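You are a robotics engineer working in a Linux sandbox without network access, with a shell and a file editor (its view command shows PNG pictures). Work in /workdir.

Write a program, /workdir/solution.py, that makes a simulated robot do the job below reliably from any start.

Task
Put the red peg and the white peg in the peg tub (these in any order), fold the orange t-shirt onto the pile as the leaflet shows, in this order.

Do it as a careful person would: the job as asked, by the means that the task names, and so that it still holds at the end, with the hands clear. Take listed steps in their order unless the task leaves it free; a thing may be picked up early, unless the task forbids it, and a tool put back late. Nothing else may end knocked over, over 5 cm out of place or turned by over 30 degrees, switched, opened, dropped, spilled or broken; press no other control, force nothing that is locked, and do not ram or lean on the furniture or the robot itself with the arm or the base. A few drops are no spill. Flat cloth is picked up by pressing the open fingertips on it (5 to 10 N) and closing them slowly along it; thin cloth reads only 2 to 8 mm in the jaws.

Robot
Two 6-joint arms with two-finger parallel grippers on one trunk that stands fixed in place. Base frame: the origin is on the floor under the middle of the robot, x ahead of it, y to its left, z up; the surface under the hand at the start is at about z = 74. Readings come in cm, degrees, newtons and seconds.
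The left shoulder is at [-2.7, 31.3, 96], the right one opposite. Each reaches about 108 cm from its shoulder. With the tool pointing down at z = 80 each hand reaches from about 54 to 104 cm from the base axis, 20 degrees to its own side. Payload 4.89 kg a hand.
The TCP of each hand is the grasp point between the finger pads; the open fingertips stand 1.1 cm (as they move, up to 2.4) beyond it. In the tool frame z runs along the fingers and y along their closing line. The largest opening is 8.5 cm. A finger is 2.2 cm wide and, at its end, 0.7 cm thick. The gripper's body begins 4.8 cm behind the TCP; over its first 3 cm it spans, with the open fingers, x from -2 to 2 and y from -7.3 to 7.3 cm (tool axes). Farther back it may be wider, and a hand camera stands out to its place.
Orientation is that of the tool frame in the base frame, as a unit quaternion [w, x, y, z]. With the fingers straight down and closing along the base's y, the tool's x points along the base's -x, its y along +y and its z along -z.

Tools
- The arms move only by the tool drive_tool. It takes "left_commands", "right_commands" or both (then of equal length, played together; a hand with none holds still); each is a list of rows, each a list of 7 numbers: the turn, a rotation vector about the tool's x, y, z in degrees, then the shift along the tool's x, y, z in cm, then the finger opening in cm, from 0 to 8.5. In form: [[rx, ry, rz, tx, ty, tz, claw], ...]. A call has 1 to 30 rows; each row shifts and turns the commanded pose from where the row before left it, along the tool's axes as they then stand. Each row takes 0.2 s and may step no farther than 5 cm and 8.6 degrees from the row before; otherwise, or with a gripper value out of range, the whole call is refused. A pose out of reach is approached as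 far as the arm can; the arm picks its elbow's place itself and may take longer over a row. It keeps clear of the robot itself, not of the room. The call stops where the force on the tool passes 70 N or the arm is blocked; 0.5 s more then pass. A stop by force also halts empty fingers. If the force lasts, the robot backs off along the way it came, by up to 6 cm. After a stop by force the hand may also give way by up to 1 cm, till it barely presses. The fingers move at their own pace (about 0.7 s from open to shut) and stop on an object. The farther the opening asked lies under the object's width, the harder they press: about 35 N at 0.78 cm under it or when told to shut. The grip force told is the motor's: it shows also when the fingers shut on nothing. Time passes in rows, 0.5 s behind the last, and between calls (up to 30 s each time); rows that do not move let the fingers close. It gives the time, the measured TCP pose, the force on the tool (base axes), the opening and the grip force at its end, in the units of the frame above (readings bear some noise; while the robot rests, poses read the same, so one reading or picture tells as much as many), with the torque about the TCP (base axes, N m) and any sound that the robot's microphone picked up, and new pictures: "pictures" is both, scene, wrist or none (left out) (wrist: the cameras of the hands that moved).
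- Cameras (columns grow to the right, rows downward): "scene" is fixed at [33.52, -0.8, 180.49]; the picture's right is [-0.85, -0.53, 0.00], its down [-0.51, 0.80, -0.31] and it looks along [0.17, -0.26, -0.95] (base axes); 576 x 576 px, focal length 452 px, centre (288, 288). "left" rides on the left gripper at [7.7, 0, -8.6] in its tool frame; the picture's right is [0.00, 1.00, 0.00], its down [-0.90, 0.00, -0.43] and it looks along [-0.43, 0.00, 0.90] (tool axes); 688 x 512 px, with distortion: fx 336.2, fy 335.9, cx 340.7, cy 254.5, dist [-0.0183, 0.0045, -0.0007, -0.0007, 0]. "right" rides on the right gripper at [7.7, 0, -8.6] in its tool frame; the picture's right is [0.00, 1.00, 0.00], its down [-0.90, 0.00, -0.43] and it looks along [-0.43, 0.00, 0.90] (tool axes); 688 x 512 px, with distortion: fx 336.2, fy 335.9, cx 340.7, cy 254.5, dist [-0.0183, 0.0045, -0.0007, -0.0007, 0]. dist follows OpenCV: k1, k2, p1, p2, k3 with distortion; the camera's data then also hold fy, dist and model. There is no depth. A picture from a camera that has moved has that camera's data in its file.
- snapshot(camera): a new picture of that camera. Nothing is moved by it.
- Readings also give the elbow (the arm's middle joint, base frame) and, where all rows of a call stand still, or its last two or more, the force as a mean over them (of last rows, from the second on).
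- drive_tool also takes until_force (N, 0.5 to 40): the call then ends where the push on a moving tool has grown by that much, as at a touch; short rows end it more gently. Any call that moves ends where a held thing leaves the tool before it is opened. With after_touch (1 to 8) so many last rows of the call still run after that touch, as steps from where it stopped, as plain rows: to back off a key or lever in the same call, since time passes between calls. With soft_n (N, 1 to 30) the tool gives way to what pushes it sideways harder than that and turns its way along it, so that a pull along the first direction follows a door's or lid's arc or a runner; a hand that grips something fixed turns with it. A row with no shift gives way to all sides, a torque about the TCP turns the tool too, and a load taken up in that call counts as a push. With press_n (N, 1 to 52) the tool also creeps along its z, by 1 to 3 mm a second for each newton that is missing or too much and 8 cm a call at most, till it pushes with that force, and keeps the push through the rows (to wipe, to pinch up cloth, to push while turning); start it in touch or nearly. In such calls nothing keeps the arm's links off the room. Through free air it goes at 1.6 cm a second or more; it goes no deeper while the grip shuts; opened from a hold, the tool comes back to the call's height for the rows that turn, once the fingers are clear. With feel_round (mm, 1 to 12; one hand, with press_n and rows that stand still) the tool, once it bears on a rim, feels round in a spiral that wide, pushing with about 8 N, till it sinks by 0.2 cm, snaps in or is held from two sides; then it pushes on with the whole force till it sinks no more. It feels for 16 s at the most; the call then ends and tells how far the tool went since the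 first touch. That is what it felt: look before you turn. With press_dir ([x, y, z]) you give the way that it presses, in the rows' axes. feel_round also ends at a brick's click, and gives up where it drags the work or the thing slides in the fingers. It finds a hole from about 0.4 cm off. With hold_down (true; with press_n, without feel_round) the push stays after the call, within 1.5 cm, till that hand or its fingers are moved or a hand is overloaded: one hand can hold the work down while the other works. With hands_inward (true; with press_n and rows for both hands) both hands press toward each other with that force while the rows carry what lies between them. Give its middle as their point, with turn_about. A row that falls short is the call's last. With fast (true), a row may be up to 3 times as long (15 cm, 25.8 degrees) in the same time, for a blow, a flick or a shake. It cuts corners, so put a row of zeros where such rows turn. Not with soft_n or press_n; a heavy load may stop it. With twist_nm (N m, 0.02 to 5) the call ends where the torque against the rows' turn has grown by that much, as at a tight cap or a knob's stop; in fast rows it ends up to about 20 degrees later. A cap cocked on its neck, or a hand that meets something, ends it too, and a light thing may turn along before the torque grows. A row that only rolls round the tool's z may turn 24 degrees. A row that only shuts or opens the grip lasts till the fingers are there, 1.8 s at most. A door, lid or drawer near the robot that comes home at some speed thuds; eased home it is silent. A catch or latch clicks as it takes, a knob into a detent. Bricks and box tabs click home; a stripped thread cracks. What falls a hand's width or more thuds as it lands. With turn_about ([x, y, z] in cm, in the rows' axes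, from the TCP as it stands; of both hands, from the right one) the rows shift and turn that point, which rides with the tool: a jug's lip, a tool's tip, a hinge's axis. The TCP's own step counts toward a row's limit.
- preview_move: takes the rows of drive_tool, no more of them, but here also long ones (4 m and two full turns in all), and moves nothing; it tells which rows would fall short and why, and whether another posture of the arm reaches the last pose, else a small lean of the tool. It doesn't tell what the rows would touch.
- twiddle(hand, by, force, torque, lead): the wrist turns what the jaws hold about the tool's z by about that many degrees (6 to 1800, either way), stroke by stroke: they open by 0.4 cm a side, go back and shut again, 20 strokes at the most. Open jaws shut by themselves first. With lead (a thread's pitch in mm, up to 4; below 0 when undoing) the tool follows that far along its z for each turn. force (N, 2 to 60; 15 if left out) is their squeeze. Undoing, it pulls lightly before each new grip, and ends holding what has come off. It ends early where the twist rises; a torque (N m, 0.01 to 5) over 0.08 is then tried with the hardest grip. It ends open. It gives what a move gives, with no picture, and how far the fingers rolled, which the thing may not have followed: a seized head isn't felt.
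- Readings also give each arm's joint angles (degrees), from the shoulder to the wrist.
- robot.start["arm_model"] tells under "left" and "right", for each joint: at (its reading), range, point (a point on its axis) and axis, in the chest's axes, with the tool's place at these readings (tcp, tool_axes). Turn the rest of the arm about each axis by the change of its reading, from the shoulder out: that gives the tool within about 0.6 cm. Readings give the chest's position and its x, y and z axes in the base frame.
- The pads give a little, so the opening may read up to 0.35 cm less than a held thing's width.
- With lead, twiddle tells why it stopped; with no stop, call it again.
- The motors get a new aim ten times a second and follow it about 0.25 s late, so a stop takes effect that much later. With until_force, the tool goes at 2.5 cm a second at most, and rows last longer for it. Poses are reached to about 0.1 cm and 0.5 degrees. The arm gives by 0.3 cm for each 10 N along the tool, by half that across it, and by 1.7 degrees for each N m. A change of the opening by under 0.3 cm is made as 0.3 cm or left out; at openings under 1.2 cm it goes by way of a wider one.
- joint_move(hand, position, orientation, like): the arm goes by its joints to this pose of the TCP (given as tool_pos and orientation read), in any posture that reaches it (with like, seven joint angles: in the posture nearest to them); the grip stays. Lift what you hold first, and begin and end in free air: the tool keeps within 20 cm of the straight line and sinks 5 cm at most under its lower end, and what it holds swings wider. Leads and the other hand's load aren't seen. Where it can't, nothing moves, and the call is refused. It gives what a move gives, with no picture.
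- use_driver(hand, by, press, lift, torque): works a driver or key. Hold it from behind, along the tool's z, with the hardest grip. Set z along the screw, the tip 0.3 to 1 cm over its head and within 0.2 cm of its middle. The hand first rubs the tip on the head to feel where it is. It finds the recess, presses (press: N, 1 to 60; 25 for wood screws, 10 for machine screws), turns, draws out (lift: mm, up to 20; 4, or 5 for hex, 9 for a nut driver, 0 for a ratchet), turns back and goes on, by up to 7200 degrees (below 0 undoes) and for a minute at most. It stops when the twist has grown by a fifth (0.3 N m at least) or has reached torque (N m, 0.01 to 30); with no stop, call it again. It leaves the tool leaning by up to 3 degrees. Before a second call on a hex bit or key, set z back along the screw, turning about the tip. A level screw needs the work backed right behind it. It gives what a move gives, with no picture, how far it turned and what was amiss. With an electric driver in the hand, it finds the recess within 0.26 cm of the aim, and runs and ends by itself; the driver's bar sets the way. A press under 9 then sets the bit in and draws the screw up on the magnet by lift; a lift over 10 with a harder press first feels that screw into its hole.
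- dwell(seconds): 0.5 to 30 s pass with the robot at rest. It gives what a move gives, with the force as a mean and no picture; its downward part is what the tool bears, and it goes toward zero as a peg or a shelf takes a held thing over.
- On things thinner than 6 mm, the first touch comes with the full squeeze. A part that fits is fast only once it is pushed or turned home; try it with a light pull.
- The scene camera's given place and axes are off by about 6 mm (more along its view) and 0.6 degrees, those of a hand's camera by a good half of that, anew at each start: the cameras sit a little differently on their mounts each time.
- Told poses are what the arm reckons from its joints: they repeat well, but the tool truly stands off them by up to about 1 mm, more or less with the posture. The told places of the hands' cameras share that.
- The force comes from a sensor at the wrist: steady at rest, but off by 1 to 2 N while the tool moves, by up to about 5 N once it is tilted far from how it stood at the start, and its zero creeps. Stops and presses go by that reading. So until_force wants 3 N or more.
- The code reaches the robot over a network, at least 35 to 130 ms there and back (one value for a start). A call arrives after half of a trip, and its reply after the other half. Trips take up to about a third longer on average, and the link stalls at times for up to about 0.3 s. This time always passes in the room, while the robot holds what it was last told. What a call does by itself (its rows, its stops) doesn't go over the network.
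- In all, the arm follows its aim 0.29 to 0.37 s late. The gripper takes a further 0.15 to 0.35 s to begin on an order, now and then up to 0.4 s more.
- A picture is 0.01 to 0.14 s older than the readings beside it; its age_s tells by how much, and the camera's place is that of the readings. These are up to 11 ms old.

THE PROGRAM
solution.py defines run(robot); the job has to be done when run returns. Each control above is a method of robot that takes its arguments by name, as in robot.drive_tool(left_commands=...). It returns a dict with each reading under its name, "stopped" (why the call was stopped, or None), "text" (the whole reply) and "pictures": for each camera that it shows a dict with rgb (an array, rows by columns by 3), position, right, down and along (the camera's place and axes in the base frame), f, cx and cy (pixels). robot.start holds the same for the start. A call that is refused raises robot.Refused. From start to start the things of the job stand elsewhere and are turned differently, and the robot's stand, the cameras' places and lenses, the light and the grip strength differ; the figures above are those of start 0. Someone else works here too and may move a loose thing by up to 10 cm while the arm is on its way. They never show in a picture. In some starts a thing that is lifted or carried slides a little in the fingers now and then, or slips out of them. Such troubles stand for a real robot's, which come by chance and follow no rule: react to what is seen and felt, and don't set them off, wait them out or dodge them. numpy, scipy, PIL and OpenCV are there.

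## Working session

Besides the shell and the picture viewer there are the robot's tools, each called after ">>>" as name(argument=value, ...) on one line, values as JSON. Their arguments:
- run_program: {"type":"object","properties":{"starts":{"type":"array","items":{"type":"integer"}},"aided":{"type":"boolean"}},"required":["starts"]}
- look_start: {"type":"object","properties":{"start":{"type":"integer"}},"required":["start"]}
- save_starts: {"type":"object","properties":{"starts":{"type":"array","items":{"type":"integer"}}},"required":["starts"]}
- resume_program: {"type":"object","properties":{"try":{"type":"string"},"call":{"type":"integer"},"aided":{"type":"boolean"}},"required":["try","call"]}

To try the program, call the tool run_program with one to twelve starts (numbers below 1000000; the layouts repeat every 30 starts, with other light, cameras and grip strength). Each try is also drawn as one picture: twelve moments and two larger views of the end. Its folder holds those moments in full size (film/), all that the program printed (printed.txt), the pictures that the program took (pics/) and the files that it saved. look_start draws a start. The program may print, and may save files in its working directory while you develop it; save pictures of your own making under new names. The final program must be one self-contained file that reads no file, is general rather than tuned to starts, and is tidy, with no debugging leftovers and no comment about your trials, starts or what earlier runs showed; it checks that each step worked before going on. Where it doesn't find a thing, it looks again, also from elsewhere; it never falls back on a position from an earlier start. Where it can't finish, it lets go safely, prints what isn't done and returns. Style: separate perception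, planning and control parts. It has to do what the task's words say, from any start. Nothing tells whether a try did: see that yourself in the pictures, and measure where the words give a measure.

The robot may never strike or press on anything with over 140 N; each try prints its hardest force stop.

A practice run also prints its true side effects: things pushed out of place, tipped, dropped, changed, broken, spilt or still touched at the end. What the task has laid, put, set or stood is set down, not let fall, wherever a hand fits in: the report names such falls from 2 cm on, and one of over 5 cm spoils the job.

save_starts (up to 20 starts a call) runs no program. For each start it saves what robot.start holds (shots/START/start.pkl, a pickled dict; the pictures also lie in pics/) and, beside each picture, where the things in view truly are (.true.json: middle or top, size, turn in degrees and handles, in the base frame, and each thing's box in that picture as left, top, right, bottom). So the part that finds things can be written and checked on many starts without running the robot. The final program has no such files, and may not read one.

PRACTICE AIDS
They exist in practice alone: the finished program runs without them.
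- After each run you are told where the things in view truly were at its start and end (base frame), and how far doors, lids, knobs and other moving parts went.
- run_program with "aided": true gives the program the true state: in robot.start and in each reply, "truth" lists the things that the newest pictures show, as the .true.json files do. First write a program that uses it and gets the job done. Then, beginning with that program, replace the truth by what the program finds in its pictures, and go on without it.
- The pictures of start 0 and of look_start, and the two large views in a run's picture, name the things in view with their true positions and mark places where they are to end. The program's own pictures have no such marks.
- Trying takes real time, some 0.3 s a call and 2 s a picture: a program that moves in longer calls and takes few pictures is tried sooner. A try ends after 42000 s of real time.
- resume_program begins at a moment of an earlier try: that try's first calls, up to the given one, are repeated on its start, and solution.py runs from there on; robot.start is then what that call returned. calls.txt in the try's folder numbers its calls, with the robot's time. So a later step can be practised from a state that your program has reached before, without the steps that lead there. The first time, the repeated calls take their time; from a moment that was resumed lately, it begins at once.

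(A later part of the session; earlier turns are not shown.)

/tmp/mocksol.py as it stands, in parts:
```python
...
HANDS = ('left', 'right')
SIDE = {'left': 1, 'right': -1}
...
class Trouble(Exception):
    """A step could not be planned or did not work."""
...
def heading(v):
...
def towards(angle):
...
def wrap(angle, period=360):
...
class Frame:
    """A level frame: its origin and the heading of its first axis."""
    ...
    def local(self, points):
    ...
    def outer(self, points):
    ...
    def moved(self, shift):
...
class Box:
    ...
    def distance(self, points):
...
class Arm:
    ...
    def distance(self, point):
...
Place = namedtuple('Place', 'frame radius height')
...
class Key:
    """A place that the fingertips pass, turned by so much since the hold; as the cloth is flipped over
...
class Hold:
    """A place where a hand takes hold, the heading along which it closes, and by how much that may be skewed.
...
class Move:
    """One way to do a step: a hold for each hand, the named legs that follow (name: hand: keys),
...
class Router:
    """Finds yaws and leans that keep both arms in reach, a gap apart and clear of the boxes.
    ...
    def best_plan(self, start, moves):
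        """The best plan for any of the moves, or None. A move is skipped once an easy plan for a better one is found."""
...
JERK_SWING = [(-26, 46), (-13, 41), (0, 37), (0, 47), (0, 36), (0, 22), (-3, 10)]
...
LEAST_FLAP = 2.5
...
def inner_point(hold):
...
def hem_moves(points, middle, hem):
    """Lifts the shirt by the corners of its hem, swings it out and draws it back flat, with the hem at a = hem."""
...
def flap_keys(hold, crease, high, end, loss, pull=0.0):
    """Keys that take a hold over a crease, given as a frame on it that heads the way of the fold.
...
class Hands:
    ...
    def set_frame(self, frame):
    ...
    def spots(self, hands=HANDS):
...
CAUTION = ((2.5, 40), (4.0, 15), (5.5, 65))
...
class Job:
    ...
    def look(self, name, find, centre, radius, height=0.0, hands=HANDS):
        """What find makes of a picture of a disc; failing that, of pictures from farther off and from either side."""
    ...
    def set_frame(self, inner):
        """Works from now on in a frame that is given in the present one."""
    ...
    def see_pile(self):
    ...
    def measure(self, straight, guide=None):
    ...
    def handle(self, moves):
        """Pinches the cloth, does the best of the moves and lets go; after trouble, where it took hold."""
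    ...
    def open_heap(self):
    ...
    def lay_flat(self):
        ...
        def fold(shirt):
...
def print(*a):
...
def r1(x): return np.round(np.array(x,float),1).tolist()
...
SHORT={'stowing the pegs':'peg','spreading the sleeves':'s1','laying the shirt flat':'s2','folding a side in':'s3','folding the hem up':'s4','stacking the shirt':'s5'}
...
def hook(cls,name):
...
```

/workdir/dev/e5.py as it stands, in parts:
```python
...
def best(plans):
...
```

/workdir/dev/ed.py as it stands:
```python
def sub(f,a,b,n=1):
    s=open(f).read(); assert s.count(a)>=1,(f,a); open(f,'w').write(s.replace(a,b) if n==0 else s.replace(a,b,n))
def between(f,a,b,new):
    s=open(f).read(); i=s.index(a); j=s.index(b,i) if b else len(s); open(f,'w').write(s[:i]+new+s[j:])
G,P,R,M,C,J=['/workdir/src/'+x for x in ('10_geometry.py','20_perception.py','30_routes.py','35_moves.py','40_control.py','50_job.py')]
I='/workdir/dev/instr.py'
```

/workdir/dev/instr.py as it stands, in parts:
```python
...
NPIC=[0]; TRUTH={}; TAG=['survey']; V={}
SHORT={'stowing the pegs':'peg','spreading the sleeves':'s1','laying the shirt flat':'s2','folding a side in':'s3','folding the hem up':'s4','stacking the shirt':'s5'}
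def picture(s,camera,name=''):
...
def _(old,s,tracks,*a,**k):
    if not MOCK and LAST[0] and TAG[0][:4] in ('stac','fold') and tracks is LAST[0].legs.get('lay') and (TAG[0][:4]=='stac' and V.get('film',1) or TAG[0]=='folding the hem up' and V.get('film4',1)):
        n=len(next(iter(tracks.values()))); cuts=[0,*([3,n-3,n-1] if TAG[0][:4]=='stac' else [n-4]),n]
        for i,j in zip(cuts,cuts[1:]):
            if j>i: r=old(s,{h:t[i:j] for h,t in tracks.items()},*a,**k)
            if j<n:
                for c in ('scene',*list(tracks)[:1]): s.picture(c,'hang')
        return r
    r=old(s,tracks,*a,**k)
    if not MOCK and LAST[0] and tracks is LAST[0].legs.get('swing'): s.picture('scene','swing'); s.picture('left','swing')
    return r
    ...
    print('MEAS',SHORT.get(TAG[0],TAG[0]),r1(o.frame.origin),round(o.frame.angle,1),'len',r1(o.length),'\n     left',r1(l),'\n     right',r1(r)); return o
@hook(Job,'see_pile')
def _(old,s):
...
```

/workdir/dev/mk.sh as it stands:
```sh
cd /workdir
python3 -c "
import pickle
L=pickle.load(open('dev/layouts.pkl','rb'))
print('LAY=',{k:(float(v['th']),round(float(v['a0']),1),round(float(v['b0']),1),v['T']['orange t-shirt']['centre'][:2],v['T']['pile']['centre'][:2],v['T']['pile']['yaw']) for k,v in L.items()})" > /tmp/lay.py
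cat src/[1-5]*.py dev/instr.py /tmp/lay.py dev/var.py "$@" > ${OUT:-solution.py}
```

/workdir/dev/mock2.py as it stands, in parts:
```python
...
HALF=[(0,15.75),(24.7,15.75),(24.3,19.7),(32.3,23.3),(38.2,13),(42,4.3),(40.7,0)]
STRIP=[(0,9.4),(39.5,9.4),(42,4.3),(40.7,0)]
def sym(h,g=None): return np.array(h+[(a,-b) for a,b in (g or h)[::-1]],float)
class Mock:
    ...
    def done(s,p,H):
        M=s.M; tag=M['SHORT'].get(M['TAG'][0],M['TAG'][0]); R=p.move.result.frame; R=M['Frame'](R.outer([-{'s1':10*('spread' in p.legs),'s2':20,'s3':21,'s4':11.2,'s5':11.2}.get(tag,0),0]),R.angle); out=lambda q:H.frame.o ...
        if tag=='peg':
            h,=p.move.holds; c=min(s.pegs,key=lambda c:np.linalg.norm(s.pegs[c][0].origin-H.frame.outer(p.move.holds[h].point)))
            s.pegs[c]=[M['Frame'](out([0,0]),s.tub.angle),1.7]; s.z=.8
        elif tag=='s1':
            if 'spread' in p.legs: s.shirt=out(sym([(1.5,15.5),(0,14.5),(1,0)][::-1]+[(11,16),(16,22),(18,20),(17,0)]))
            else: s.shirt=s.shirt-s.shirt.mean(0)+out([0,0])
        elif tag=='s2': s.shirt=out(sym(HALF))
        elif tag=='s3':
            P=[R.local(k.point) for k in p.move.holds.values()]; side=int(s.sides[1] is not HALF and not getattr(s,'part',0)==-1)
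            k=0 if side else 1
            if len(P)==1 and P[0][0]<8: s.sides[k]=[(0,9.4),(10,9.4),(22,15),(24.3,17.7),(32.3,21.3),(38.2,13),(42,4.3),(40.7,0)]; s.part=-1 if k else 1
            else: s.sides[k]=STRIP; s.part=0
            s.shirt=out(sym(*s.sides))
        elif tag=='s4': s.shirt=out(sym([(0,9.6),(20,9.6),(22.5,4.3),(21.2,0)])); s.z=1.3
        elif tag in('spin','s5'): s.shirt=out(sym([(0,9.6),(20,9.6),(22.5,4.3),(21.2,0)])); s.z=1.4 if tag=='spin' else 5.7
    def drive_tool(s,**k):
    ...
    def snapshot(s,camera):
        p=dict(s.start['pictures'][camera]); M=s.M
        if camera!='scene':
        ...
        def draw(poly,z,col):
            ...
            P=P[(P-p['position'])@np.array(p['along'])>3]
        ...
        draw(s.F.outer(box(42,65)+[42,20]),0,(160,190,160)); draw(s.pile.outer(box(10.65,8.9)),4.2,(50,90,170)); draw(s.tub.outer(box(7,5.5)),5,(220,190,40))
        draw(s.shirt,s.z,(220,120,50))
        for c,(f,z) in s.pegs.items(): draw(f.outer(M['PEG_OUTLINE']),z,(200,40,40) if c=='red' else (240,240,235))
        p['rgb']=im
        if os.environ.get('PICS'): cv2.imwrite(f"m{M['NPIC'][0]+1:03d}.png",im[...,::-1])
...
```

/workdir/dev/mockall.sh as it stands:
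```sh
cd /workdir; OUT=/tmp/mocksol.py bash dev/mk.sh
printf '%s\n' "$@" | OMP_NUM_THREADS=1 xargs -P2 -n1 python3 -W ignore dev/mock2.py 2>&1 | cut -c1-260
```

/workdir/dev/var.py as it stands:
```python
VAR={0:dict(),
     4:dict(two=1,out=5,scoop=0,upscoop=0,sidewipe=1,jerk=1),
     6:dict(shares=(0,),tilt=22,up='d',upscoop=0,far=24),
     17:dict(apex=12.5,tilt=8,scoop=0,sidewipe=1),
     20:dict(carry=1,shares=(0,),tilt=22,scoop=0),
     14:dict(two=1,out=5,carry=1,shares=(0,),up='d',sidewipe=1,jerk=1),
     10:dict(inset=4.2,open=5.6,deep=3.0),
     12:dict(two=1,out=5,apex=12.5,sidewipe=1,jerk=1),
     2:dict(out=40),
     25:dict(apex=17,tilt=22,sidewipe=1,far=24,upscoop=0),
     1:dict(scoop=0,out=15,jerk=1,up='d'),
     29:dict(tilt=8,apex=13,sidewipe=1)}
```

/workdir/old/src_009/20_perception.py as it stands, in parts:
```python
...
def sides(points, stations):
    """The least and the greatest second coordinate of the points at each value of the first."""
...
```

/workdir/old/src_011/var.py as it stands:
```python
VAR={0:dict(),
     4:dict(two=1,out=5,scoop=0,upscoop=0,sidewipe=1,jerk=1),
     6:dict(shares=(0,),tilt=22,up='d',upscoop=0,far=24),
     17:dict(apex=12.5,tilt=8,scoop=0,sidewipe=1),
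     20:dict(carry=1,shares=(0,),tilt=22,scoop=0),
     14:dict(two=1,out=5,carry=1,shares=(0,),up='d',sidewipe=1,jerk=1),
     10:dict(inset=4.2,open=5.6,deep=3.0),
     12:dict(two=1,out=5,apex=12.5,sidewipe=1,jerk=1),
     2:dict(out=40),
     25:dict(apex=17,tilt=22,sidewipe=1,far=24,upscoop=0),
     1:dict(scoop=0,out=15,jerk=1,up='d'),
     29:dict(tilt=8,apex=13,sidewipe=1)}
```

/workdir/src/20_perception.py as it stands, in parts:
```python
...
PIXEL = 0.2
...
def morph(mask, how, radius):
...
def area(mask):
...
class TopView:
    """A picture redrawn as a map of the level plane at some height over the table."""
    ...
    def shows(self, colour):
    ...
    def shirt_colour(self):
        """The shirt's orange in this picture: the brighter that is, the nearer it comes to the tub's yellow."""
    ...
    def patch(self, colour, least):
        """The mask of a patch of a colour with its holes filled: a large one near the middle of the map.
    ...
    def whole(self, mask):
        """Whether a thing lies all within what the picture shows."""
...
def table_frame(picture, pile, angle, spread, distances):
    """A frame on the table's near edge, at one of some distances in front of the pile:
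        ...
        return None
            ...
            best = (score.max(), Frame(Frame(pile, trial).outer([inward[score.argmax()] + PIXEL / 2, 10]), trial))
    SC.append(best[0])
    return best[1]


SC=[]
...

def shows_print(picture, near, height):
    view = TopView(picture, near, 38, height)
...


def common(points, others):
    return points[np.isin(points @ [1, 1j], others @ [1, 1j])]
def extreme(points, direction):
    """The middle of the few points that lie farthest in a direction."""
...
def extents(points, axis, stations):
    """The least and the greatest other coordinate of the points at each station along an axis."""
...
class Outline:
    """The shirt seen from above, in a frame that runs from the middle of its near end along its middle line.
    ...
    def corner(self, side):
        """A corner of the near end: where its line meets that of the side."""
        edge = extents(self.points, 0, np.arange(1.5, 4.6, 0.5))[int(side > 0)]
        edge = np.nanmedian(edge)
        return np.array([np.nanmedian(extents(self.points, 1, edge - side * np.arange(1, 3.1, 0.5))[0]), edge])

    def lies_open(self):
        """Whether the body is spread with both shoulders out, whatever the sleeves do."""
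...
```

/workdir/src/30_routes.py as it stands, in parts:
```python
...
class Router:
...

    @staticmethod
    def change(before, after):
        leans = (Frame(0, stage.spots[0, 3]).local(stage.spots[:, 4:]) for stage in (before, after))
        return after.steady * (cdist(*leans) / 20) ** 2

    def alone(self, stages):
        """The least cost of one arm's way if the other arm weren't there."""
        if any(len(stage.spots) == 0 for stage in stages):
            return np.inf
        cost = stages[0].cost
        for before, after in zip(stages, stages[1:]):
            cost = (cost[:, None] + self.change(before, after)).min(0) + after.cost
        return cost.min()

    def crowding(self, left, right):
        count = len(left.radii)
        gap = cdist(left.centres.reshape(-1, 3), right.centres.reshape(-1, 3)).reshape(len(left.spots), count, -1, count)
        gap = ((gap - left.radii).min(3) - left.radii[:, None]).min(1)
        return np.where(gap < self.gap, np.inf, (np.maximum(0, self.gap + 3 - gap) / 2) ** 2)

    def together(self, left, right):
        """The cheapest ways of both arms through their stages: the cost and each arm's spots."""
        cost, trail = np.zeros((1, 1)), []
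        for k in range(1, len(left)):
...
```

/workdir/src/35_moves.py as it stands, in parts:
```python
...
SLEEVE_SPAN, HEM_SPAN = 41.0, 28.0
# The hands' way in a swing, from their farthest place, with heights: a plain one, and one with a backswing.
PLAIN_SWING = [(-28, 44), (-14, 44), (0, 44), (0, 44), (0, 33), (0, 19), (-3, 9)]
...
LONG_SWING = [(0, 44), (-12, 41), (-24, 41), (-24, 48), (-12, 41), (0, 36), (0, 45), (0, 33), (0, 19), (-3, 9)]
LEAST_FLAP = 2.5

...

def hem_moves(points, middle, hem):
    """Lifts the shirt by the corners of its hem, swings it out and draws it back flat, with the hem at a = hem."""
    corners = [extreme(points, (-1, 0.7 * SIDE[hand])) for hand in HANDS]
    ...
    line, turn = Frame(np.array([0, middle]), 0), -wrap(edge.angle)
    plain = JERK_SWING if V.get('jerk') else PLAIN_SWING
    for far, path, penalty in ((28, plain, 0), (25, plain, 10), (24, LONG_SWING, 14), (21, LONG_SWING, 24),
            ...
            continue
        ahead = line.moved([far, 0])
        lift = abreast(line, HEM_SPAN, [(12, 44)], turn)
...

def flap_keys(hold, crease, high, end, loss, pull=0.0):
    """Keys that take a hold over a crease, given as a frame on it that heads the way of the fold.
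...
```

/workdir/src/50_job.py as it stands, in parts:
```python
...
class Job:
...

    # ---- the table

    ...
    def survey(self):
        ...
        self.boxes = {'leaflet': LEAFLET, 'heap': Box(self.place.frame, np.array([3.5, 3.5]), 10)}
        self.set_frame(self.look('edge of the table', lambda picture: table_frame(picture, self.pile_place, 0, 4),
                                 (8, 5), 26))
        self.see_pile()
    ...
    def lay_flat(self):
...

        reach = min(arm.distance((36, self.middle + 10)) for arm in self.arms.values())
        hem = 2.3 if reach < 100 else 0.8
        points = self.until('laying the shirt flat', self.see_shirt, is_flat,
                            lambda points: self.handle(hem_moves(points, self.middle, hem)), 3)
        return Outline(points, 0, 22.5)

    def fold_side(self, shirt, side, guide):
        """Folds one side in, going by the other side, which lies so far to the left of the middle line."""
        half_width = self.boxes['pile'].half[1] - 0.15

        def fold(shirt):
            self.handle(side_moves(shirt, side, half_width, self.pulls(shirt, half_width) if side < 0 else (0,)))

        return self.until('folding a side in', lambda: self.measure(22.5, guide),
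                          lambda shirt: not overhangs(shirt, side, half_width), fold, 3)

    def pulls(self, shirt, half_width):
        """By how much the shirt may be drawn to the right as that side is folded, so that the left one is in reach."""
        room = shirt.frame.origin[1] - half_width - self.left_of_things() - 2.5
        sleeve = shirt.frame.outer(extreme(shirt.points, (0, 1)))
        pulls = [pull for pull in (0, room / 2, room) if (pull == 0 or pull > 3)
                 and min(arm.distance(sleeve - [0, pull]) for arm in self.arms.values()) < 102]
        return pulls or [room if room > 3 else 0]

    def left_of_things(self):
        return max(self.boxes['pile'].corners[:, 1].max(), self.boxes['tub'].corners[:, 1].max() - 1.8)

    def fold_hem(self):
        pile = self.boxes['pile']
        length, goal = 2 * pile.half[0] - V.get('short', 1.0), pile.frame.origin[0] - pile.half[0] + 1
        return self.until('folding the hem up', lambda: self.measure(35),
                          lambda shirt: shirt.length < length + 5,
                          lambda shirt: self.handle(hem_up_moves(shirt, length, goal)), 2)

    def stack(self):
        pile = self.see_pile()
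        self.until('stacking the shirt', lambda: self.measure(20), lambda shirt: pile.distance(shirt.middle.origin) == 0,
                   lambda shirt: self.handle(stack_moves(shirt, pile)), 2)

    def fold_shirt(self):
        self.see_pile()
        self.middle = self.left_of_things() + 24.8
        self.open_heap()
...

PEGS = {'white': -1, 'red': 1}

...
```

View /tmp/s.png

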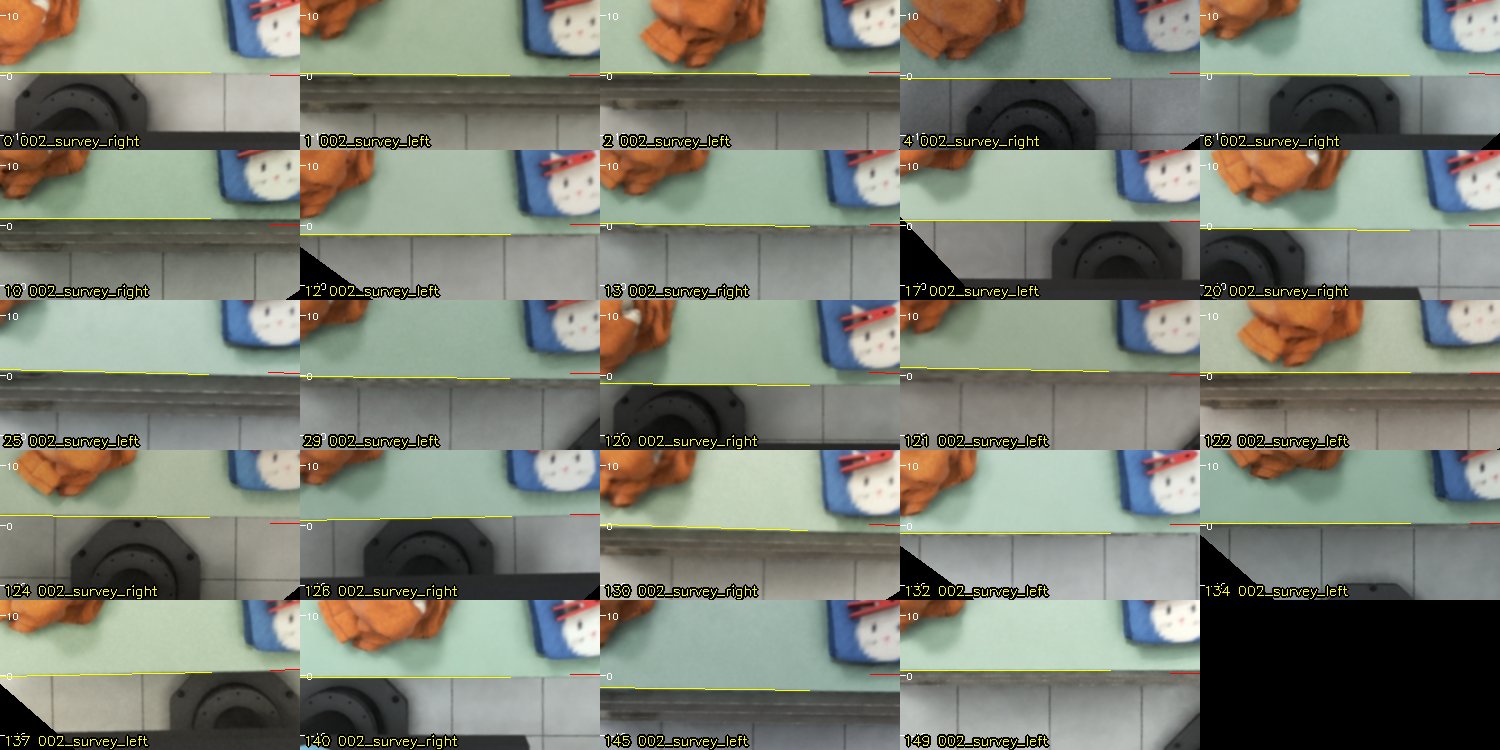

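```bash
cd /workdir; cat > /tmp/e.py <<'E'
from ed import *
sub(P,"    SC.append(best[0])\n","")
sub(P,"SC=[]\n","")
between(P,"def shows_print(","def common(",'''def find_packet(picture, near, height):
    """The points that the folded shirt covers, and whether its print shows."""
    view = TopView(picture, near, 38, height)
    mask = view.patch(view.shirt_colour(), 150)
    if mask is None or not view.whole(mask):
        return None
    mask = cv2.fillConvexPoly(np.zeros(mask.shape, np.uint8), cv2.convexHull(cv2.findNonZero(np.uint8(mask))), 1) > 0
    pale = morph(mask, cv2.MORPH_ERODE, 1.6) & (view.saturation < 0.3)
    return view.grid[mask], area(morph(pale, cv2.MORPH_OPEN, 0.6)) > 15


''')
sub(P,'''    def lies_open(self):''','''    def edge(self, side, stations):
        """How far a side lies from the middle line at some distances from the near end."""
        return side * extents(self.points, 0, stations)[int(side > 0)]

    def lies_open(self):''')
sub(P,'''        edge = extents(self.points, 0, np.arange(1.5, 4.6, 0.5))[int(side > 0)]
        edge = np.nanmedian(edge)
''','''        edge = side * np.nanmedian(self.edge(side, np.arange(1.5, 4.6, 0.5)))
''')
between(M,"# The hands' way in a swing","LEAST_FLAP",'''# The hands' way in a swing, from their farthest place, with heights: a short one, and one with a backswing.
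SHORT_SWING = [(-26, 46), (-13, 41), (0, 37), (0, 47), (0, 36), (0, 22), (-3, 10)]
LONG_SWING = [(0, 44), (-12, 41), (-24, 41), (-24, 48), (-12, 41), (0, 36), (0, 45), (0, 33), (0, 19), (-3, 9)]
''')
sub(M,"LEAST_FLAP = 2.5","LEAST_FLAP, MOST_BULGE = 4.0, 1.2")
sub(M,'''def hem_moves(points, middle, hem):
    """Lifts the shirt by the corners of its hem, swings it out and draws it back flat, with the hem at a = hem."""''','''def hem_moves(points, middle):
    """Lifts the shirt by the corners of its hem, swings it out and draws it back flat, to the table's edge."""''')
between(M,"    plain = JERK_SWING","        ahead = line.moved([far",'''    for far, path, penalty in ((25, SHORT_SWING, 0), (23, SHORT_SWING, 5), (20, LONG_SWING, 8), (18, LONG_SWING, 18),
                               (16, LONG_SWING, 40)):
        hem = 3.5 if far > 16 else 2.5
''')
between(M,"def flap_keys(",None,'''def flap_keys(crease, start, goal, high, end, pull=0.0):
    """Keys that take a held point over a crease, given as a frame on it that heads the way of the fold.
    With a pull, the cloth is first dragged so far the other way, and the crease with it."""
    start, goal = start - [pull, 0], goal - [pull, 0]
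    lean = -25 * towards(crease.angle)
    keys = []
    if pull:
        keys += [Key(crease.outer(start + [pull + 1.5, 0]), 5, wish=-lean / 3, steady=2),
                 Key(crease.outer(start + [0.69 * high - 1 - V.get('more', 2.4) * (abs(wrap(crease.angle)) > 45), 0]), 1.25 * high, steady=2)]
    for angle in np.radians([50, 90, 130, 180][bool(pull):]):
        part = (1 - np.cos(angle)) / 2
        keys.append(Key(crease.outer(start + part * (goal - start)), 0.8 + part * (end - 0.8) + high * np.sin(angle),
                        0, part, -lean * np.cos(angle), steady=2))
    return keys


def wiped(keys, way):
    """For each hand, the key at which the opened fingers have stroked the end of the cloth flat."""
    return {hand: [replace(keys[hand][-1], point=keys[hand][-1].point + way, steady=30)] for hand in keys}


def flap_places(shirt, side, half_width):
    """Where a flap that still lies out can be taken: lists of places at the sleeve and at the hem, the best first."""
    tip = extreme(shirt.points[shirt.points[:, 0] > 12], (0, side))
    hem = np.clip(extreme(shirt.points, (-1, 0.7 * side))[0], 0, 4) + 2.2
    stations = {'sleeve': tip[0] - np.array([0, 3, 6]), 'hem': np.array([hem])}
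    places = {part: [np.array([along, side * edge]) for along, edge in zip(alongs, shirt.edge(side, alongs))
                     if edge > half_width + LEAST_FLAP] for part, alongs in stations.items()}
    return {part: group for part, group in places.items() if group}


def side_moves(shirt, side, half_width, body, pull, alone=True):
    """Folds one side and its sleeve in; body is half the width of the flat shirt. A hand alone does one part."""
    groups = flap_places(shirt, side, half_width)
    crease = Frame(shirt.frame.outer([0, side * half_width]), shirt.frame.angle - 90 * side)
    choices = [(list(groups), 0)]
    if len(groups) > 1 and alone:
        choices += [([V.get('first', 'sleeve')], 60)]
    for (parts, penalty), order in product(choices, (HANDS, HANDS[::-1])):
        drawn = pull if len(parts) > 1 else 0
        for places in product(*(enumerate(groups[part]) for part in parts)):
            holds, keys = {}, {}
            for hand, part, (_, place) in zip(order, parts, places):
                holds[hand] = Hold(shirt.frame.outer(place - [0, 0.8 * side]), 0.7, crease.angle + 180, 3.4, tilt=5)
                start = crease.local(inner_point(holds[hand]))
                flat = start if part == 'sleeve' else crease.local(shirt.frame.outer([2.2, side * (body - 2.5)]))
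                goal = flat * [-1, 1] + [-0.4 if len(parts) > 1 else V.get('over', (1.0, 0.6))[part == 'hem'], 0]
                keys[hand] = flap_keys(crease, start, goal, max(6 if drawn else 2.5, -0.62 * start[0]),
                                       2.0 if part == 'sleeve' else 1.6, drawn)
            yield Move(holds, {'lay': keys, 'wipe': wiped(keys, 3 * towards(crease.angle))},
                       Place(shirt.middle.moved(-drawn * towards(crease.angle)), 27, 0.5),
                       penalty + 12 * sum(rank for rank, _ in places))


def bulge(shirt, side, half_width):
    """Where a folded side stands out most beyond its crease, and by how much."""
    stations = np.arange(1, shirt.length - 4)
    over = np.convolve(np.nan_to_num(shirt.edge(side, stations) - half_width), np.ones(5) / 5, 'valid')
    return float(np.average(stations[2:-2], weights=np.exp(8 * (over - over.max())))), float(over.max())


def tuck_moves(shirt, side, half_width):
    """Draws the top layer of a flap inward where its crease bulges."""
    along, over = bulge(shirt, side, half_width)
    way = towards(shirt.frame.angle - 90 * side)
    hold = Hold(shirt.frame.outer([along, side * (half_width + over - 2.0)]), 1.2, heading(-way), 2.6, slack=30)
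    keys = [Key(hold.point + over * way, 2.4, steady=10), Key(hold.point + (2 * over - 0.3) * way, 1.2, steady=10)]
    for hand in HANDS:
        yield Move({hand: hold}, {'lay': {hand: keys}, 'wipe': wiped({hand: keys}, 2 * way)}, Place(shirt.middle, 27, 0.5))


def hem_up_moves(shirt, length, goal):
    """Folds the hem up to the collar, so that the packet is so long, and draws its fold to a = goal.
    The hem is laid a little to the right, since turning the packet over shifts it."""
    crease = Frame(shirt.frame.outer([shirt.length - length, 0]), shirt.frame.angle)
    wanted, way = max(0.0, crease.origin[0] - goal), towards(crease.angle)
    holds = {}
    for hand in HANDS:
        place = shirt.frame.outer(shirt.corner(SIDE[hand]) + [0.8, -2.0 * SIDE[hand]])
        holds[hand] = Hold(np.maximum(place, [0.3, -np.inf]), 1.0, crease.angle + 180, 3.4, slack=30, tilt=5,
                           scoop=V.get('upscoop', 1))
    starts = {hand: crease.local(inner_point(hold)) for hand, hold in holds.items()}
    for pull in (wanted, 0.7 * wanted, 0):
        keys = {hand: flap_keys(crease, start, start * [-1, 1] - [0.5, V.get('pre', 1.3)], 9 + 0.35 * pull, 2.6, pull)
                for hand, start in starts.items()}
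        yield Move(holds, {'lay': keys, 'wipe': wiped(keys, 3.5 * way)},
                   Place(crease.moved((length / 2 - pull) * way), 18, 1.2), 2 * (wanted - pull))


def edge_hold(packet, facing, station, floor, skew=0.0):
    """A hold astride the edge of the packet that faces some way, at a station along it from the packet's middle."""
    frame = Frame(packet.middle.origin, packet.frame.angle + facing)
    edge = extents(frame.local(packet.frame.outer(packet.points)), 1, [station])[1, 0]
    opening, tilt = V.get('open', 4.6) / np.cos(np.radians(skew)), V.get('tilt', 14) - abs(skew) / 5
    inner = frame.outer([edge - V.get('inset', 3.2), station])
    return Hold(inner + opening / 2 * towards(frame.angle + skew), floor + 0.6 + (opening / 2 + 0.7) * np.sin(np.radians(tilt)),
                frame.angle + skew, opening, slack=10, tilt=tilt, scoop=V.get('scoop', 0))


def page_keys(packet, hold, skew, goal, floor, lean, s):
    """Keys that turn the packet over about its right edge and draw it on till its middle is at the goal."""
    along, grip = packet.middle.local(inner_point(hold))
    grip *= s
    radius, turn = grip + packet.width / 2, wrap(goal.angle - packet.frame.angle)
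    home, path, apex = packet.middle, [], V.get('apex', 15)
    at = lambda frame, across: frame.outer([along, s * across])
    if s < 0:
        home = goal.moved(-(packet.width + 4) * towards(goal.angle + 90))
        path += [(at(packet.middle, grip), 5, 0, 0), (at(packet.middle, grip + 4), floor + 3.5, 0, 0),
                 (at(home, grip - 2.5), floor + 3.5, turn, 0.1)]
    hinge = max(s * goal.local(at(home, grip - radius))[1], radius - grip + 1)
    path += [(at(home, grip - radius * (1 - np.cos(angle))), 1 + (apex - 1) * np.sin(angle), turn * (s < 0), flip)
             for angle, flip in zip(np.radians([35, 65, 90]), (0.2, 0.35, 0.5))][s < 0:]
    path += [(at(goal, hinge), apex, turn, 0.5), (at(goal, hinge - 0.42 * radius), apex - 1, turn, 0.65),
             (at(goal, 4.5 - grip), floor + 6.5, turn, 0.9), (at(goal, -grip), floor + 1.9, turn, 1)]
    left = s * towards(goal.angle + 90)
    return [Key(point, height, by - 2 * skew * flip, flip,
                (flip * (hold.tilt + lean) - hold.tilt) * towards(hold.closing + by - 2 * skew * flip), 'level', 25)
            for point, height, by, flip in path]


def turn_moves(packet, pile):
    """Turns the packet over like a page, by its left edge, and draws it onto the pile or, if out of reach, toward it."""
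    s = V.get('side', 1)
    left = s * towards(pile.frame.angle + 90)
    near, far = packet.length / 2 - 3, 6 - packet.length / 2
    grips = [({first: (near, 0), second: (far, 0)}, 0) for first, second in (HANDS, HANDS[::-1])]
    if s > 0:
        grips += [({'left': (near, 0), 'right': (far + 0.5, skew)}, -skew / 2) for skew in (-25, -45)]
    grips += [({hand: (packet.length / 2 - 8, 0)}, 200) for hand in HANDS]
    for (grip, penalty), (short, lean) in product(grips, ((0, 5), (0, -15), (0, -30), (7, -10), (13, -20))):
        goal = pile.frame.moved((short - V.get('beyond', 1.2)) * left)
        holds = {hand: edge_hold(packet, 90 * s, s * station, 0, skew) for hand, (station, skew) in grip.items()}
        keys = {hand: page_keys(packet, holds[hand], grip[hand][1], goal, pile.height, lean, s) for hand in grip}
        yield Move(holds, {'lay': keys, 'wipe': wiped(keys, -4 * left)}, Place(goal, 18, pile.height + 1.3),
                   penalty + 0.7 * (5 - lean) + (30 + short) * (short > 0))


def misfit(packet, pile):
    """How far a corner of the packet would move at most in being squared on the pile."""
    corners = np.array([[1, 1], [1, -1], [-1, -1], [-1, 1]]) * pile.half
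    return float(np.linalg.norm(packet.middle.outer(corners) - pile.frame.outer(corners), axis=1).max())


def shift_moves(packet, pile):
    """Draws the packet square onto the pile, by the edge that leads the way."""
    facing = 90 * round(heading(packet.middle.local(pile.frame.origin)) / 90)
    stations = np.array([packet.length / 2 - 3, 6 - packet.length / 2]) * np.sign(facing) if facing % 180 else (6, -6)
    grips = [(dict(zip(order, stations)), 0) for order in (HANDS, HANDS[::-1])]
    for grip, penalty in grips + [({hand: np.mean(stations) / 2}, 40) for hand in HANDS]:
        holds = {hand: edge_hold(packet, facing, station, pile.height) for hand, station in grip.items()}
        turn, keys = wrap(pile.frame.angle - packet.frame.angle), {}
        for hand, hold in holds.items():
            goal = pile.frame.outer(packet.middle.local(inner_point(hold))) + 0.6 * towards(hold.closing)
            keys[hand] = [Key(point, pile.height + height, by, wish=-lean * towards(hold.closing), mode='level', steady=25)
                          for point, height, by, lean in (((3 * hold.point + goal) / 4, 2.6, turn / 4, 20), (goal, 1.7, turn, 20))]
        yield Move(holds, {'lay': keys, 'wipe': wiped(keys, 4 * towards(pile.frame.angle + facing))},
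                   Place(pile.frame, 18, pile.height + 1.3), penalty)


def faults(packet, pile):
    """In what the packet on the pile isn't neat."""
    points = pile.frame.local(packet.frame.outer(packet.points))
    low, high = points.min(0), points.max(0)
    checks = {'its size is not that of the pile': np.abs(high - low - 2 * pile.half).max() > 2.5,
              'its edges are off those of the pile': np.abs([low + pile.half, high - pile.half]).max() > 2.5,
              'it is not square': len(points) * PIXEL ** 2 < 0.8 * np.prod(high - low)}
    return [fault for fault, found in checks.items() if found]
''')
sub(J,'''        self.set_frame(self.look('edge of the table', lambda picture: table_frame(picture, self.pile_place, 0, 4),
                                 (8, 5), 26))''','''        about = self.pile_place[0] + np.array([-4.5, 4.5])
        self.set_frame(self.look('edge of the table',
                                 lambda picture: table_frame(picture, self.pile_place, 0, 4, about), (8, 5), 26))''')
between(J,"    @staticmethod\n    def until(","    # ---- the table",'''    @staticmethod
    def repeat(name, look, done, act, tries):
        """Looks and acts in turn till the step is seen to be done, or so many times; gives what was seen last."""
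        TAG[0] = name
        seen = look()
        for _ in range(tries):
            if done(seen):
                break
            try:
                act(seen)
            except Trouble as trouble:
                print(f'{name}: {trouble}')
            seen = look()
        return seen

    def until(self, name, look, done, act, tries):
        """The same for a step without which the job can't go on."""
        seen = self.repeat(name, look, done, act, tries)
        if not done(seen):
            raise Trouble(f'{name} did not work')
        return seen

''')
between(J,"        reach = min(arm.distance((36","PEGS = {",'''        points = self.until('laying the shirt flat', self.see_shirt, is_flat,
                            lambda points: self.handle(hem_moves(points, self.middle)), 3)
        return Outline(points, 0, 22.5)

    def fold_side(self, side, half_width, body, guide, pull=0.0):
        """Folds one side in, going by the other side, which lies so far to the left of the middle line."""
        def see():
            return self.measure(22.5, guide)

        self.until('folding a side in', see, lambda shirt: not flap_places(shirt, side, half_width),
                   lambda shirt: self.handle(side_moves(shirt, side, half_width, body, pull)), 4)
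        return self.repeat('tucking a side in', see, lambda shirt: bulge(shirt, side, half_width)[1] < V.get('bulge', MOST_BULGE),
                           lambda shirt: self.handle(tuck_moves(shirt, side, half_width)), 2)

    def fold_sides(self, shirt):
        """The right side first; if the left one is out of reach of both hands, the shirt is drawn over in that fold."""
        half_width, body = self.boxes['pile'].half[1] - 0.25, shirt.width / 2
        router = Router(self.arms, list(self.boxes.values()), *CAUTION[0])
        plan = router.best_plan(self.hands.spots(), side_moves(shirt, 1, half_width, body, 0, alone=False))
        room = shirt.frame.origin[1] - half_width - self.left_of_things() - V.get('gap', 2.5)
        pull = room if room > 3 and (plan is None or plan.cost > 30 or V.get('pull')) else 0
        shirt = self.fold_side(-1, half_width, body, body, pull)
        folded = np.nanmedian(shirt.edge(-1, np.arange(3, 22.5)))
        self.fold_side(1, np.clip(2 * half_width - folded, half_width - 0.9, half_width + 0.4), body, -folded)

    def left_of_things(self):
        return max(self.boxes['pile'].corners[:, 1].max(), self.boxes['tub'].corners[:, 1].max() - 1.8)

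    def fold_hem(self):
        pile = self.boxes['pile']
        length, goal = 2 * pile.half[0] - V.get('short', 0.7), pile.frame.origin[0] - pile.half[0] + 1
        self.until('folding the hem up', lambda: self.measure(35), lambda shirt: shirt.length < length + 5,
                   lambda shirt: self.handle(hem_up_moves(shirt, length, goal)), 3)

    def see_packet(self):
        """The outline of the folded shirt, and whether it lies face up."""
        frame, radius, height = self.place
        points, face_up = self.look('shirt', lambda picture: find_packet(picture, frame.origin, height), frame.origin,
                                    radius, height)
        return Outline(points, frame.angle, 19), face_up

    def stack(self):
        pile = self.see_pile()
        self.until('turning the shirt over', self.see_packet, lambda seen: seen[1],
                   lambda seen: self.handle(turn_moves(seen[0], pile)), 3)
        packet = self.repeat('squaring the shirt', lambda: self.see_packet()[0], lambda packet: misfit(packet, pile) < V.get('misfit', 1.8),
                             lambda packet: self.handle(shift_moves(packet, pile)), V.get('shifts', 2))
        if faults(packet, pile):
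            raise Trouble('the shirt is folded, but ' + ' and '.join(faults(packet, pile)))

    def fold_shirt(self):
        self.see_pile()
        self.middle = max(self.left_of_things() + 24.8, self.arms['left'].base[1] - V.get('mid', 64))
        self.open_heap()
        self.fold_sides(self.lay_flat())
        self.fold_hem()
        self.stack()


''')
# instrumentation
sub(I,"'stacking the shirt':'s5'}","'turning the shirt over':'s5','tucking a side in':'s3t','squaring the shirt':'s6'}")
sub(I,"TAG[0][:4] in ('stac','fold') and","TAG[0][:4] in ('turn','fold') and")
sub(I,"TAG[0][:4]=='stac'","TAG[0][:4]=='turn'",0)
sub(I,"@hook(Job,'see_pile')","""@hook(Job,'see_packet')
def _(old,s):
    o,up=old(s); P=s.boxes['pile']; st=np.arange(2,o.length-1,4.)
    print('MEAS',SHORT.get(TAG[0],TAG[0]),'up',up,'off',r1(P.frame.local(o.middle.origin)),round(o.frame.angle-P.frame.angle,1),'len',r1(o.length),'misfit',r1(misfit(o,P)),faults(o,P) if up else '','\\n     left',r1(o.edge(1,st)),'\\n     right',r1(-o.edge(-1,st))); return o,up
@hook(Job,'see_pile')""")
E
dev/py /tmp/e.py; echo 'VAR={}' > dev/var.py
python3 - <<'E'
import re
f='/workdir/dev/mock2.py'; s=open(f).read()
s=s.replace("'s3':21,'s4':11.2,'s5':11.2}","'s3':21,'s3t':21,'s4':11.2,'s5':11.2,'s6':11.2}")
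s=s.replace("""            if len(P)==1 and P[0][0]<8: s.sides[k]=[(0,9.4),(10,9.4),(22,15),(24.3,17.7),(32.3,21.3),(38.2,13),(42,4.3),(40.7,0)]; s.part=-1 if k else 1
            else: s.sides[k]=STRIP; s.part=0
""","""            if len(P)==1 and not getattr(s,'part',0):
                s.sides[k]=[(0,9.4),(10,9.4),(22,15),(24.3,17.7),(32.3,21.3),(38.2,13),(42,4.3),(40.7,0)] if P[0][0]<8 else [(0,5),(1.5,15.2),(6,15),(24,9.6),(39.5,9.4),(42,4.3),(40.7,0)]; s.part=-1 if k else 1
            else: s.sides[k]=STRIP if len(P)==2 else [(0,9.4),(16,11.4),(30,9.4),(39.5,9.4),(42,4.3),(40.7,0)]; s.part=0
""")
s=s.replace("        elif tag=='s4':","        elif tag=='s3t': s.sides=[x if x is HALF else STRIP for x in s.sides]; s.shirt=out(sym(*s.sides))\n        elif tag=='s4':")
s=s.replace("elif tag in('spin','s5'): s.shirt=out(sym([(0,9.6),(20,9.6),(22.5,4.3),(21.2,0)])); s.z=1.4 if tag=='spin' else 5.7",
"""elif tag in('s5','s6'):
            d=np.array(eval(os.environ.get('OFF','0,0')))*(tag=='s5'); s.shirt=out(d+sym([(0,9.6),(20,9.6),(22.5,4.3),(21.2,0)])); s.z=5.5; s.cat=out(d+sym([(0,3),(9,4)]))""")
s=s.replace("        draw(s.shirt,s.z,(220,120,50))\n","        draw(s.shirt,s.z,(220,120,50))\n        if hasattr(s,'cat'): draw(s.cat,s.z,(230,225,220))\n")
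open(f,'w').write(s)
E
time bash dev/mockall.sh 1 2 4 20 0 17
```

```text
2 t 133 cpu 48 peg:0.2 peg:0.2 s1:37.9/11 s2:202.2/5 s2:NONE s3:40.0/12(14.1s) s3:NONE s3:NONE s3:NONE s3:NONE s3:NONE s3:NONE s3:NONE s3:NONE 
     folding a side in: it is out of reach 
     folding a side in: it is out of reach 
     folding a side in: it is out of reach 
     folding a side in: it is out of reach 
     Not done: fold the shirt onto the pile (folding a side in did not work).
1 t 229 cpu 73 peg:0.1 peg:0.1 s1:19.5 s2:80.9/5 s2:NONE s3:7.7 s3:78.2/60(13.6s) s3:61.3(20.3s) s4:6.2 s5:45.8/22.5
4 t 211 cpu 53 peg:0.4 peg:5.3 s1:0.5 s2:0.3 s2:3.6 s3:3.9 s3:3.6 s4:3.5 s5:21.3/14.0(31.4s)
20 t 199 cpu 40 peg:0.3 peg:0.2 s1:3.5 s2:15.6 s2:5.3 s3:5.7(8.6s) s3:5.3 s4:16.7 s5:204.3/200.0
0 t 221 cpu 47 peg:0.5 peg:2.1 s1:2.8 s2:6.6 s2:3.6 s3:4.4 s3:3.6 s4:7.6 s5:72.2/60.5(20.2s) s6:42.7/40
17 t 231 cpu 69 peg:0.3 peg:0.2 s1:2.6 s2:25.0 s2:NONE(25.9s) s3:3.3 s3:5.9 s4:17.2 s5:18.7(12.5s)
real	3m2.322s
user	5m8.313s
sys	0m17.357s
```

```bash
cd /workdir; cat >> dev/instr.py <<'E'
@hook(Router,'plan')
def _(old,s,start,move):
    p=old(s,start,move)
    if V.get('verbose'): print('      try',SHORT.get(TAG[0],TAG[0]),round(move.penalty,1),{h[0]:r1([*k.point,k.closing]) for h,k in move.holds.items()},p and round(p.cost,1))
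    return p
E
V="dict(verbose=1)" bash dev/mockall.sh 2 20 >/dev/null; grep -E "try s[2345]|LAYOUT|MEAS" /tmp/mock/2/log.txt | head -40; grep -E "try s[5]|LAYOUT|MEAS" /tmp/mock/20/log.txt | head -60; grep "plan s2" runs/012_start122/log.txt runs/012_start145/log.txt runs/012_start121/log.txt
```

```text
LAYOUT 2 {'verbose': 1} frame -44.5 arms [[-61.6, -25.4], [-2.7, -85.3]]
      try s2 0 {'l': [2.2, 36.4, 179.5], 'r': [1.9, 10.1, 179.5]} None
      try s2 5 {'l': [2.2, 36.4, 179.5], 'r': [1.9, 10.1, 179.5]} 202.2
      try s2 8 {'l': [2.2, 36.4, 179.5], 'r': [1.9, 10.1, 179.5]} 208.2
      try s2 18 {'l': [2.2, 36.4, 179.5], 'r': [1.9, 10.1, 179.5]} 202.3
      try s2 40 {'l': [2.2, 36.4, 179.5], 'r': [1.9, 10.1, 179.5]} 211.2
      try s2 0 {'l': [35.8, 47.9, 89.9], 'r': [5.7, 40.5, 89.9]} None
      try s2 0 {'r': [35.8, 47.9, 89.9], 'l': [5.7, 40.5, 89.9]} None
      try s2 12 {'l': [32.8, 46.7, 89.9], 'r': [5.7, 40.5, 89.9]} None
      try s2 12 {'r': [32.8, 46.7, 89.9], 'l': [5.7, 40.5, 89.9]} None
      try s2 24 {'l': [29.8, 45.3, 89.9], 'r': [5.7, 40.5, 89.9]} None
      try s2 24 {'r': [29.8, 45.3, 89.9], 'l': [5.7, 40.5, 89.9]} None
MEAS s3 [3.3, 25.3] -0.1 len 42.4 
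      try s3 0 {'l': [35.5, 2.9, 269.9], 'r': [5.7, 10.3, 269.9]} None
      try s3 0 {'r': [35.5, 2.9, 269.9], 'l': [5.7, 10.3, 269.9]} None
      try s3 12 {'l': [32.5, 4.1, 269.9], 'r': [5.7, 10.3, 269.9]} None
      try s3 12 {'r': [32.5, 4.1, 269.9], 'l': [5.7, 10.3, 269.9]} 40.0
      try s3 24 {'l': [29.5, 5.5, 269.9], 'r': [5.7, 10.3, 269.9]} None
      try s3 24 {'r': [29.5, 5.5, 269.9], 'l': [5.7, 10.3, 269.9]} 48.3
MEAS s3 [3.3, 12.4] -0.0 len 42.2 
MEAS s3t [3.3, 12.4] -0.0 len 42.2 
MEAS s3 [3.3, 12.4] 0.0 len 42.2 
      try s3 0 {'l': [35.6, 34.8, 90.0], 'r': [5.6, 27.6, 90.0]} None
      try s3 0 {'r': [35.6, 34.8, 90.0], 'l': [5.6, 27.6, 90.0]} None
      try s3 12 {'l': [32.6, 33.6, 90.0], 'r': [5.6, 27.6, 90.0]} None
      try s3 12 {'r': [32.6, 33.6, 90.0], 'l': [5.6, 27.6, 90.0]} None
      try s3 24 {'l': [29.6, 32.2, 90.0], 'r': [5.6, 27.6, 90.0]} None
      try s3 24 {'r': [29.6, 32.2, 90.0], 'l': [5.6, 27.6, 90.0]} None
      try s3 60 {'l': [35.6, 34.8, 90.0]} None
      try s3 60 {'r': [35.6, 34.8, 90.0]} None
      try s3 72 {'l': [32.6, 33.6, 90.0]} None
      try s3 72 {'r': [32.6, 33.6, 90.0]} None
      try s3 84 {'l': [29.6, 32.2, 90.0]} None
      try s3 84 {'r': [29.6, 32.2, 90.0]} None
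      try s3 0 {'l': [35.6, 34.8, 90.0], 'r': [5.6, 27.6, 90.0]} None
      try s3 0 {'r': [35.6, 34.8, 90.0], 'l': [5.6, 27.6, 90.0]} None
      try s3 12 {'l': [32.6, 33.6, 90.0], 'r': [5.6, 27.6, 90.0]} None
      try s3 12 {'r': [32.6, 33.6, 90.0], 'l': [5.6, 27.6, 90.0]} None
      try s3 24 {'l': [29.6, 32.2, 90.0], 'r': [5.6, 27.6, 90.0]} None
      try s3 24 {'r': [29.6, 32.2, 90.0], 'l': [5.6, 27.6, 90.0]} None
LAYOUT 20 {'verbose': 1} frame 0.5 arms [[-19.7, 97.4], [-20.4, 13.4]]
MEAS s3 [3.3, 33.4] 0.0 len 42.4 
MEAS s3 [3.3, 33.4] 0.0 len 42.2 
MEAS s3t [3.3, 33.4] 0.0 len 42.2 
MEAS s3 [3.3, 33.4] 0.1 len 42.2 
MEAS s3 [3.2, 33.2] 0.6 len 42.3 
MEAS s3t [3.2, 33.2] 0.6 len 42.3 
MEAS s4 [3.2, 33.4] 0.1 len 42.2 
MEAS s4 [3.6, 33.4] 0.0 len 22.4 
MEAS s5 up False off [5.9, 42.6] -6.6 len 22.6 misfit 44.4  
      try s5 0.0 {'l': [6.3, 42.1, 90.5], 'r': [19.9, 42.1, 90.5]} None
      try s5 0.0 {'r': [6.3, 42.1, 90.5], 'l': [19.9, 42.1, 90.5]} None
      try s5 12.5 {'l': [6.3, 42.1, 90.5], 'r': [20.5, 42.1, 65.5]} None
      try s5 14.0 {'l': [6.3, 42.1, 90.5], 'r': [19.9, 42.1, 90.5]} None
      try s5 14.0 {'r': [6.3, 42.1, 90.5], 'l': [19.9, 42.1, 90.5]} None
      try s5 22.5 {'l': [6.3, 42.1, 90.5], 'r': [21.7, 42.1, 45.5]} None
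      try s5 24.5 {'l': [6.3, 42.1, 90.5], 'r': [19.9, 42.1, 90.5]} None
      try s5 24.5 {'r': [6.3, 42.1, 90.5], 'l': [19.9, 42.1, 90.5]} None
      try s5 26.5 {'l': [6.3, 42.1, 90.5], 'r': [20.5, 42.1, 65.5]} None
      try s5 36.5 {'l': [6.3, 42.1, 90.5], 'r': [21.7, 42.1, 45.5]} None
      try s5 37.0 {'l': [6.3, 42.1, 90.5], 'r': [20.5, 42.1, 65.5]} None
      try s5 47.0 {'l': [6.3, 42.1, 90.5], 'r': [21.7, 42.1, 45.5]} None
      try s5 47.5 {'l': [6.3, 42.1, 90.5], 'r': [19.9, 42.1, 90.5]} None
      try s5 47.5 {'r': [6.3, 42.1, 90.5], 'l': [19.9, 42.1, 90.5]} None
      try s5 60.0 {'l': [6.3, 42.1, 90.5], 'r': [20.5, 42.1, 65.5]} None
      try s5 60.5 {'l': [6.3, 42.1, 90.5], 'r': [19.9, 42.1, 90.5]} None
      try s5 60.5 {'r': [6.3, 42.1, 90.5], 'l': [19.9, 42.1, 90.5]} None
      try s5 70.0 {'l': [6.3, 42.1, 90.5], 'r': [21.7, 42.1, 45.5]} None
      try s5 73.0 {'l': [6.3, 42.1, 90.5], 'r': [20.5, 42.1, 65.5]} None
      try s5 83.0 {'l': [6.3, 42.1, 90.5], 'r': [21.7, 42.1, 45.5]} None
      try s5 200.0 {'l': [11.3, 42.1, 90.5]} None
      try s5 200.0 {'r': [11.3, 42.1, 90.5]} 204.3
MEAS s5 up True off [0.0, -1.2] -0.0 len 22.8 misfit 1.2 [] 
MEAS s6 up True off [0.0, -1.2] -0.0 len 22.8 misfit 1.2 [] 
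runs/012_start122/log.txt:   plan s2 2.5 cost 151.3 pen 10 {'l': [9.1, 35.5, 177.2], 'r': [7.8, 9.2, 177.2]} 7.6s
runs/012_start122/log.txt:   plan s2 2.5 cost 151.3 pen 10 {'l': [3.2, 36.7, 181.6], 'r': [3.9, 10.4, 181.6]} 7.3s
runs/012_start122/log.txt:   plan s2 2.5 cost 151.9 pen 10 {'l': [3.3, 37.3, 180.9], 'r': [3.7, 11.1, 180.9]} 6.6s
runs/012_start145/log.txt:   plan s2 2.5 cost 167.7 pen 45 {'l': [8.1, 36.5, 180.3], 'r': [8.3, 11.4, 180.3]} 5.2s
runs/012_start121/log.txt:   plan s2 2.5 cost 94.0 pen 10 {'l': [10.0, 42.4, 167.7], 'r': [4.2, 15.9, 167.7]} 8.2s
```

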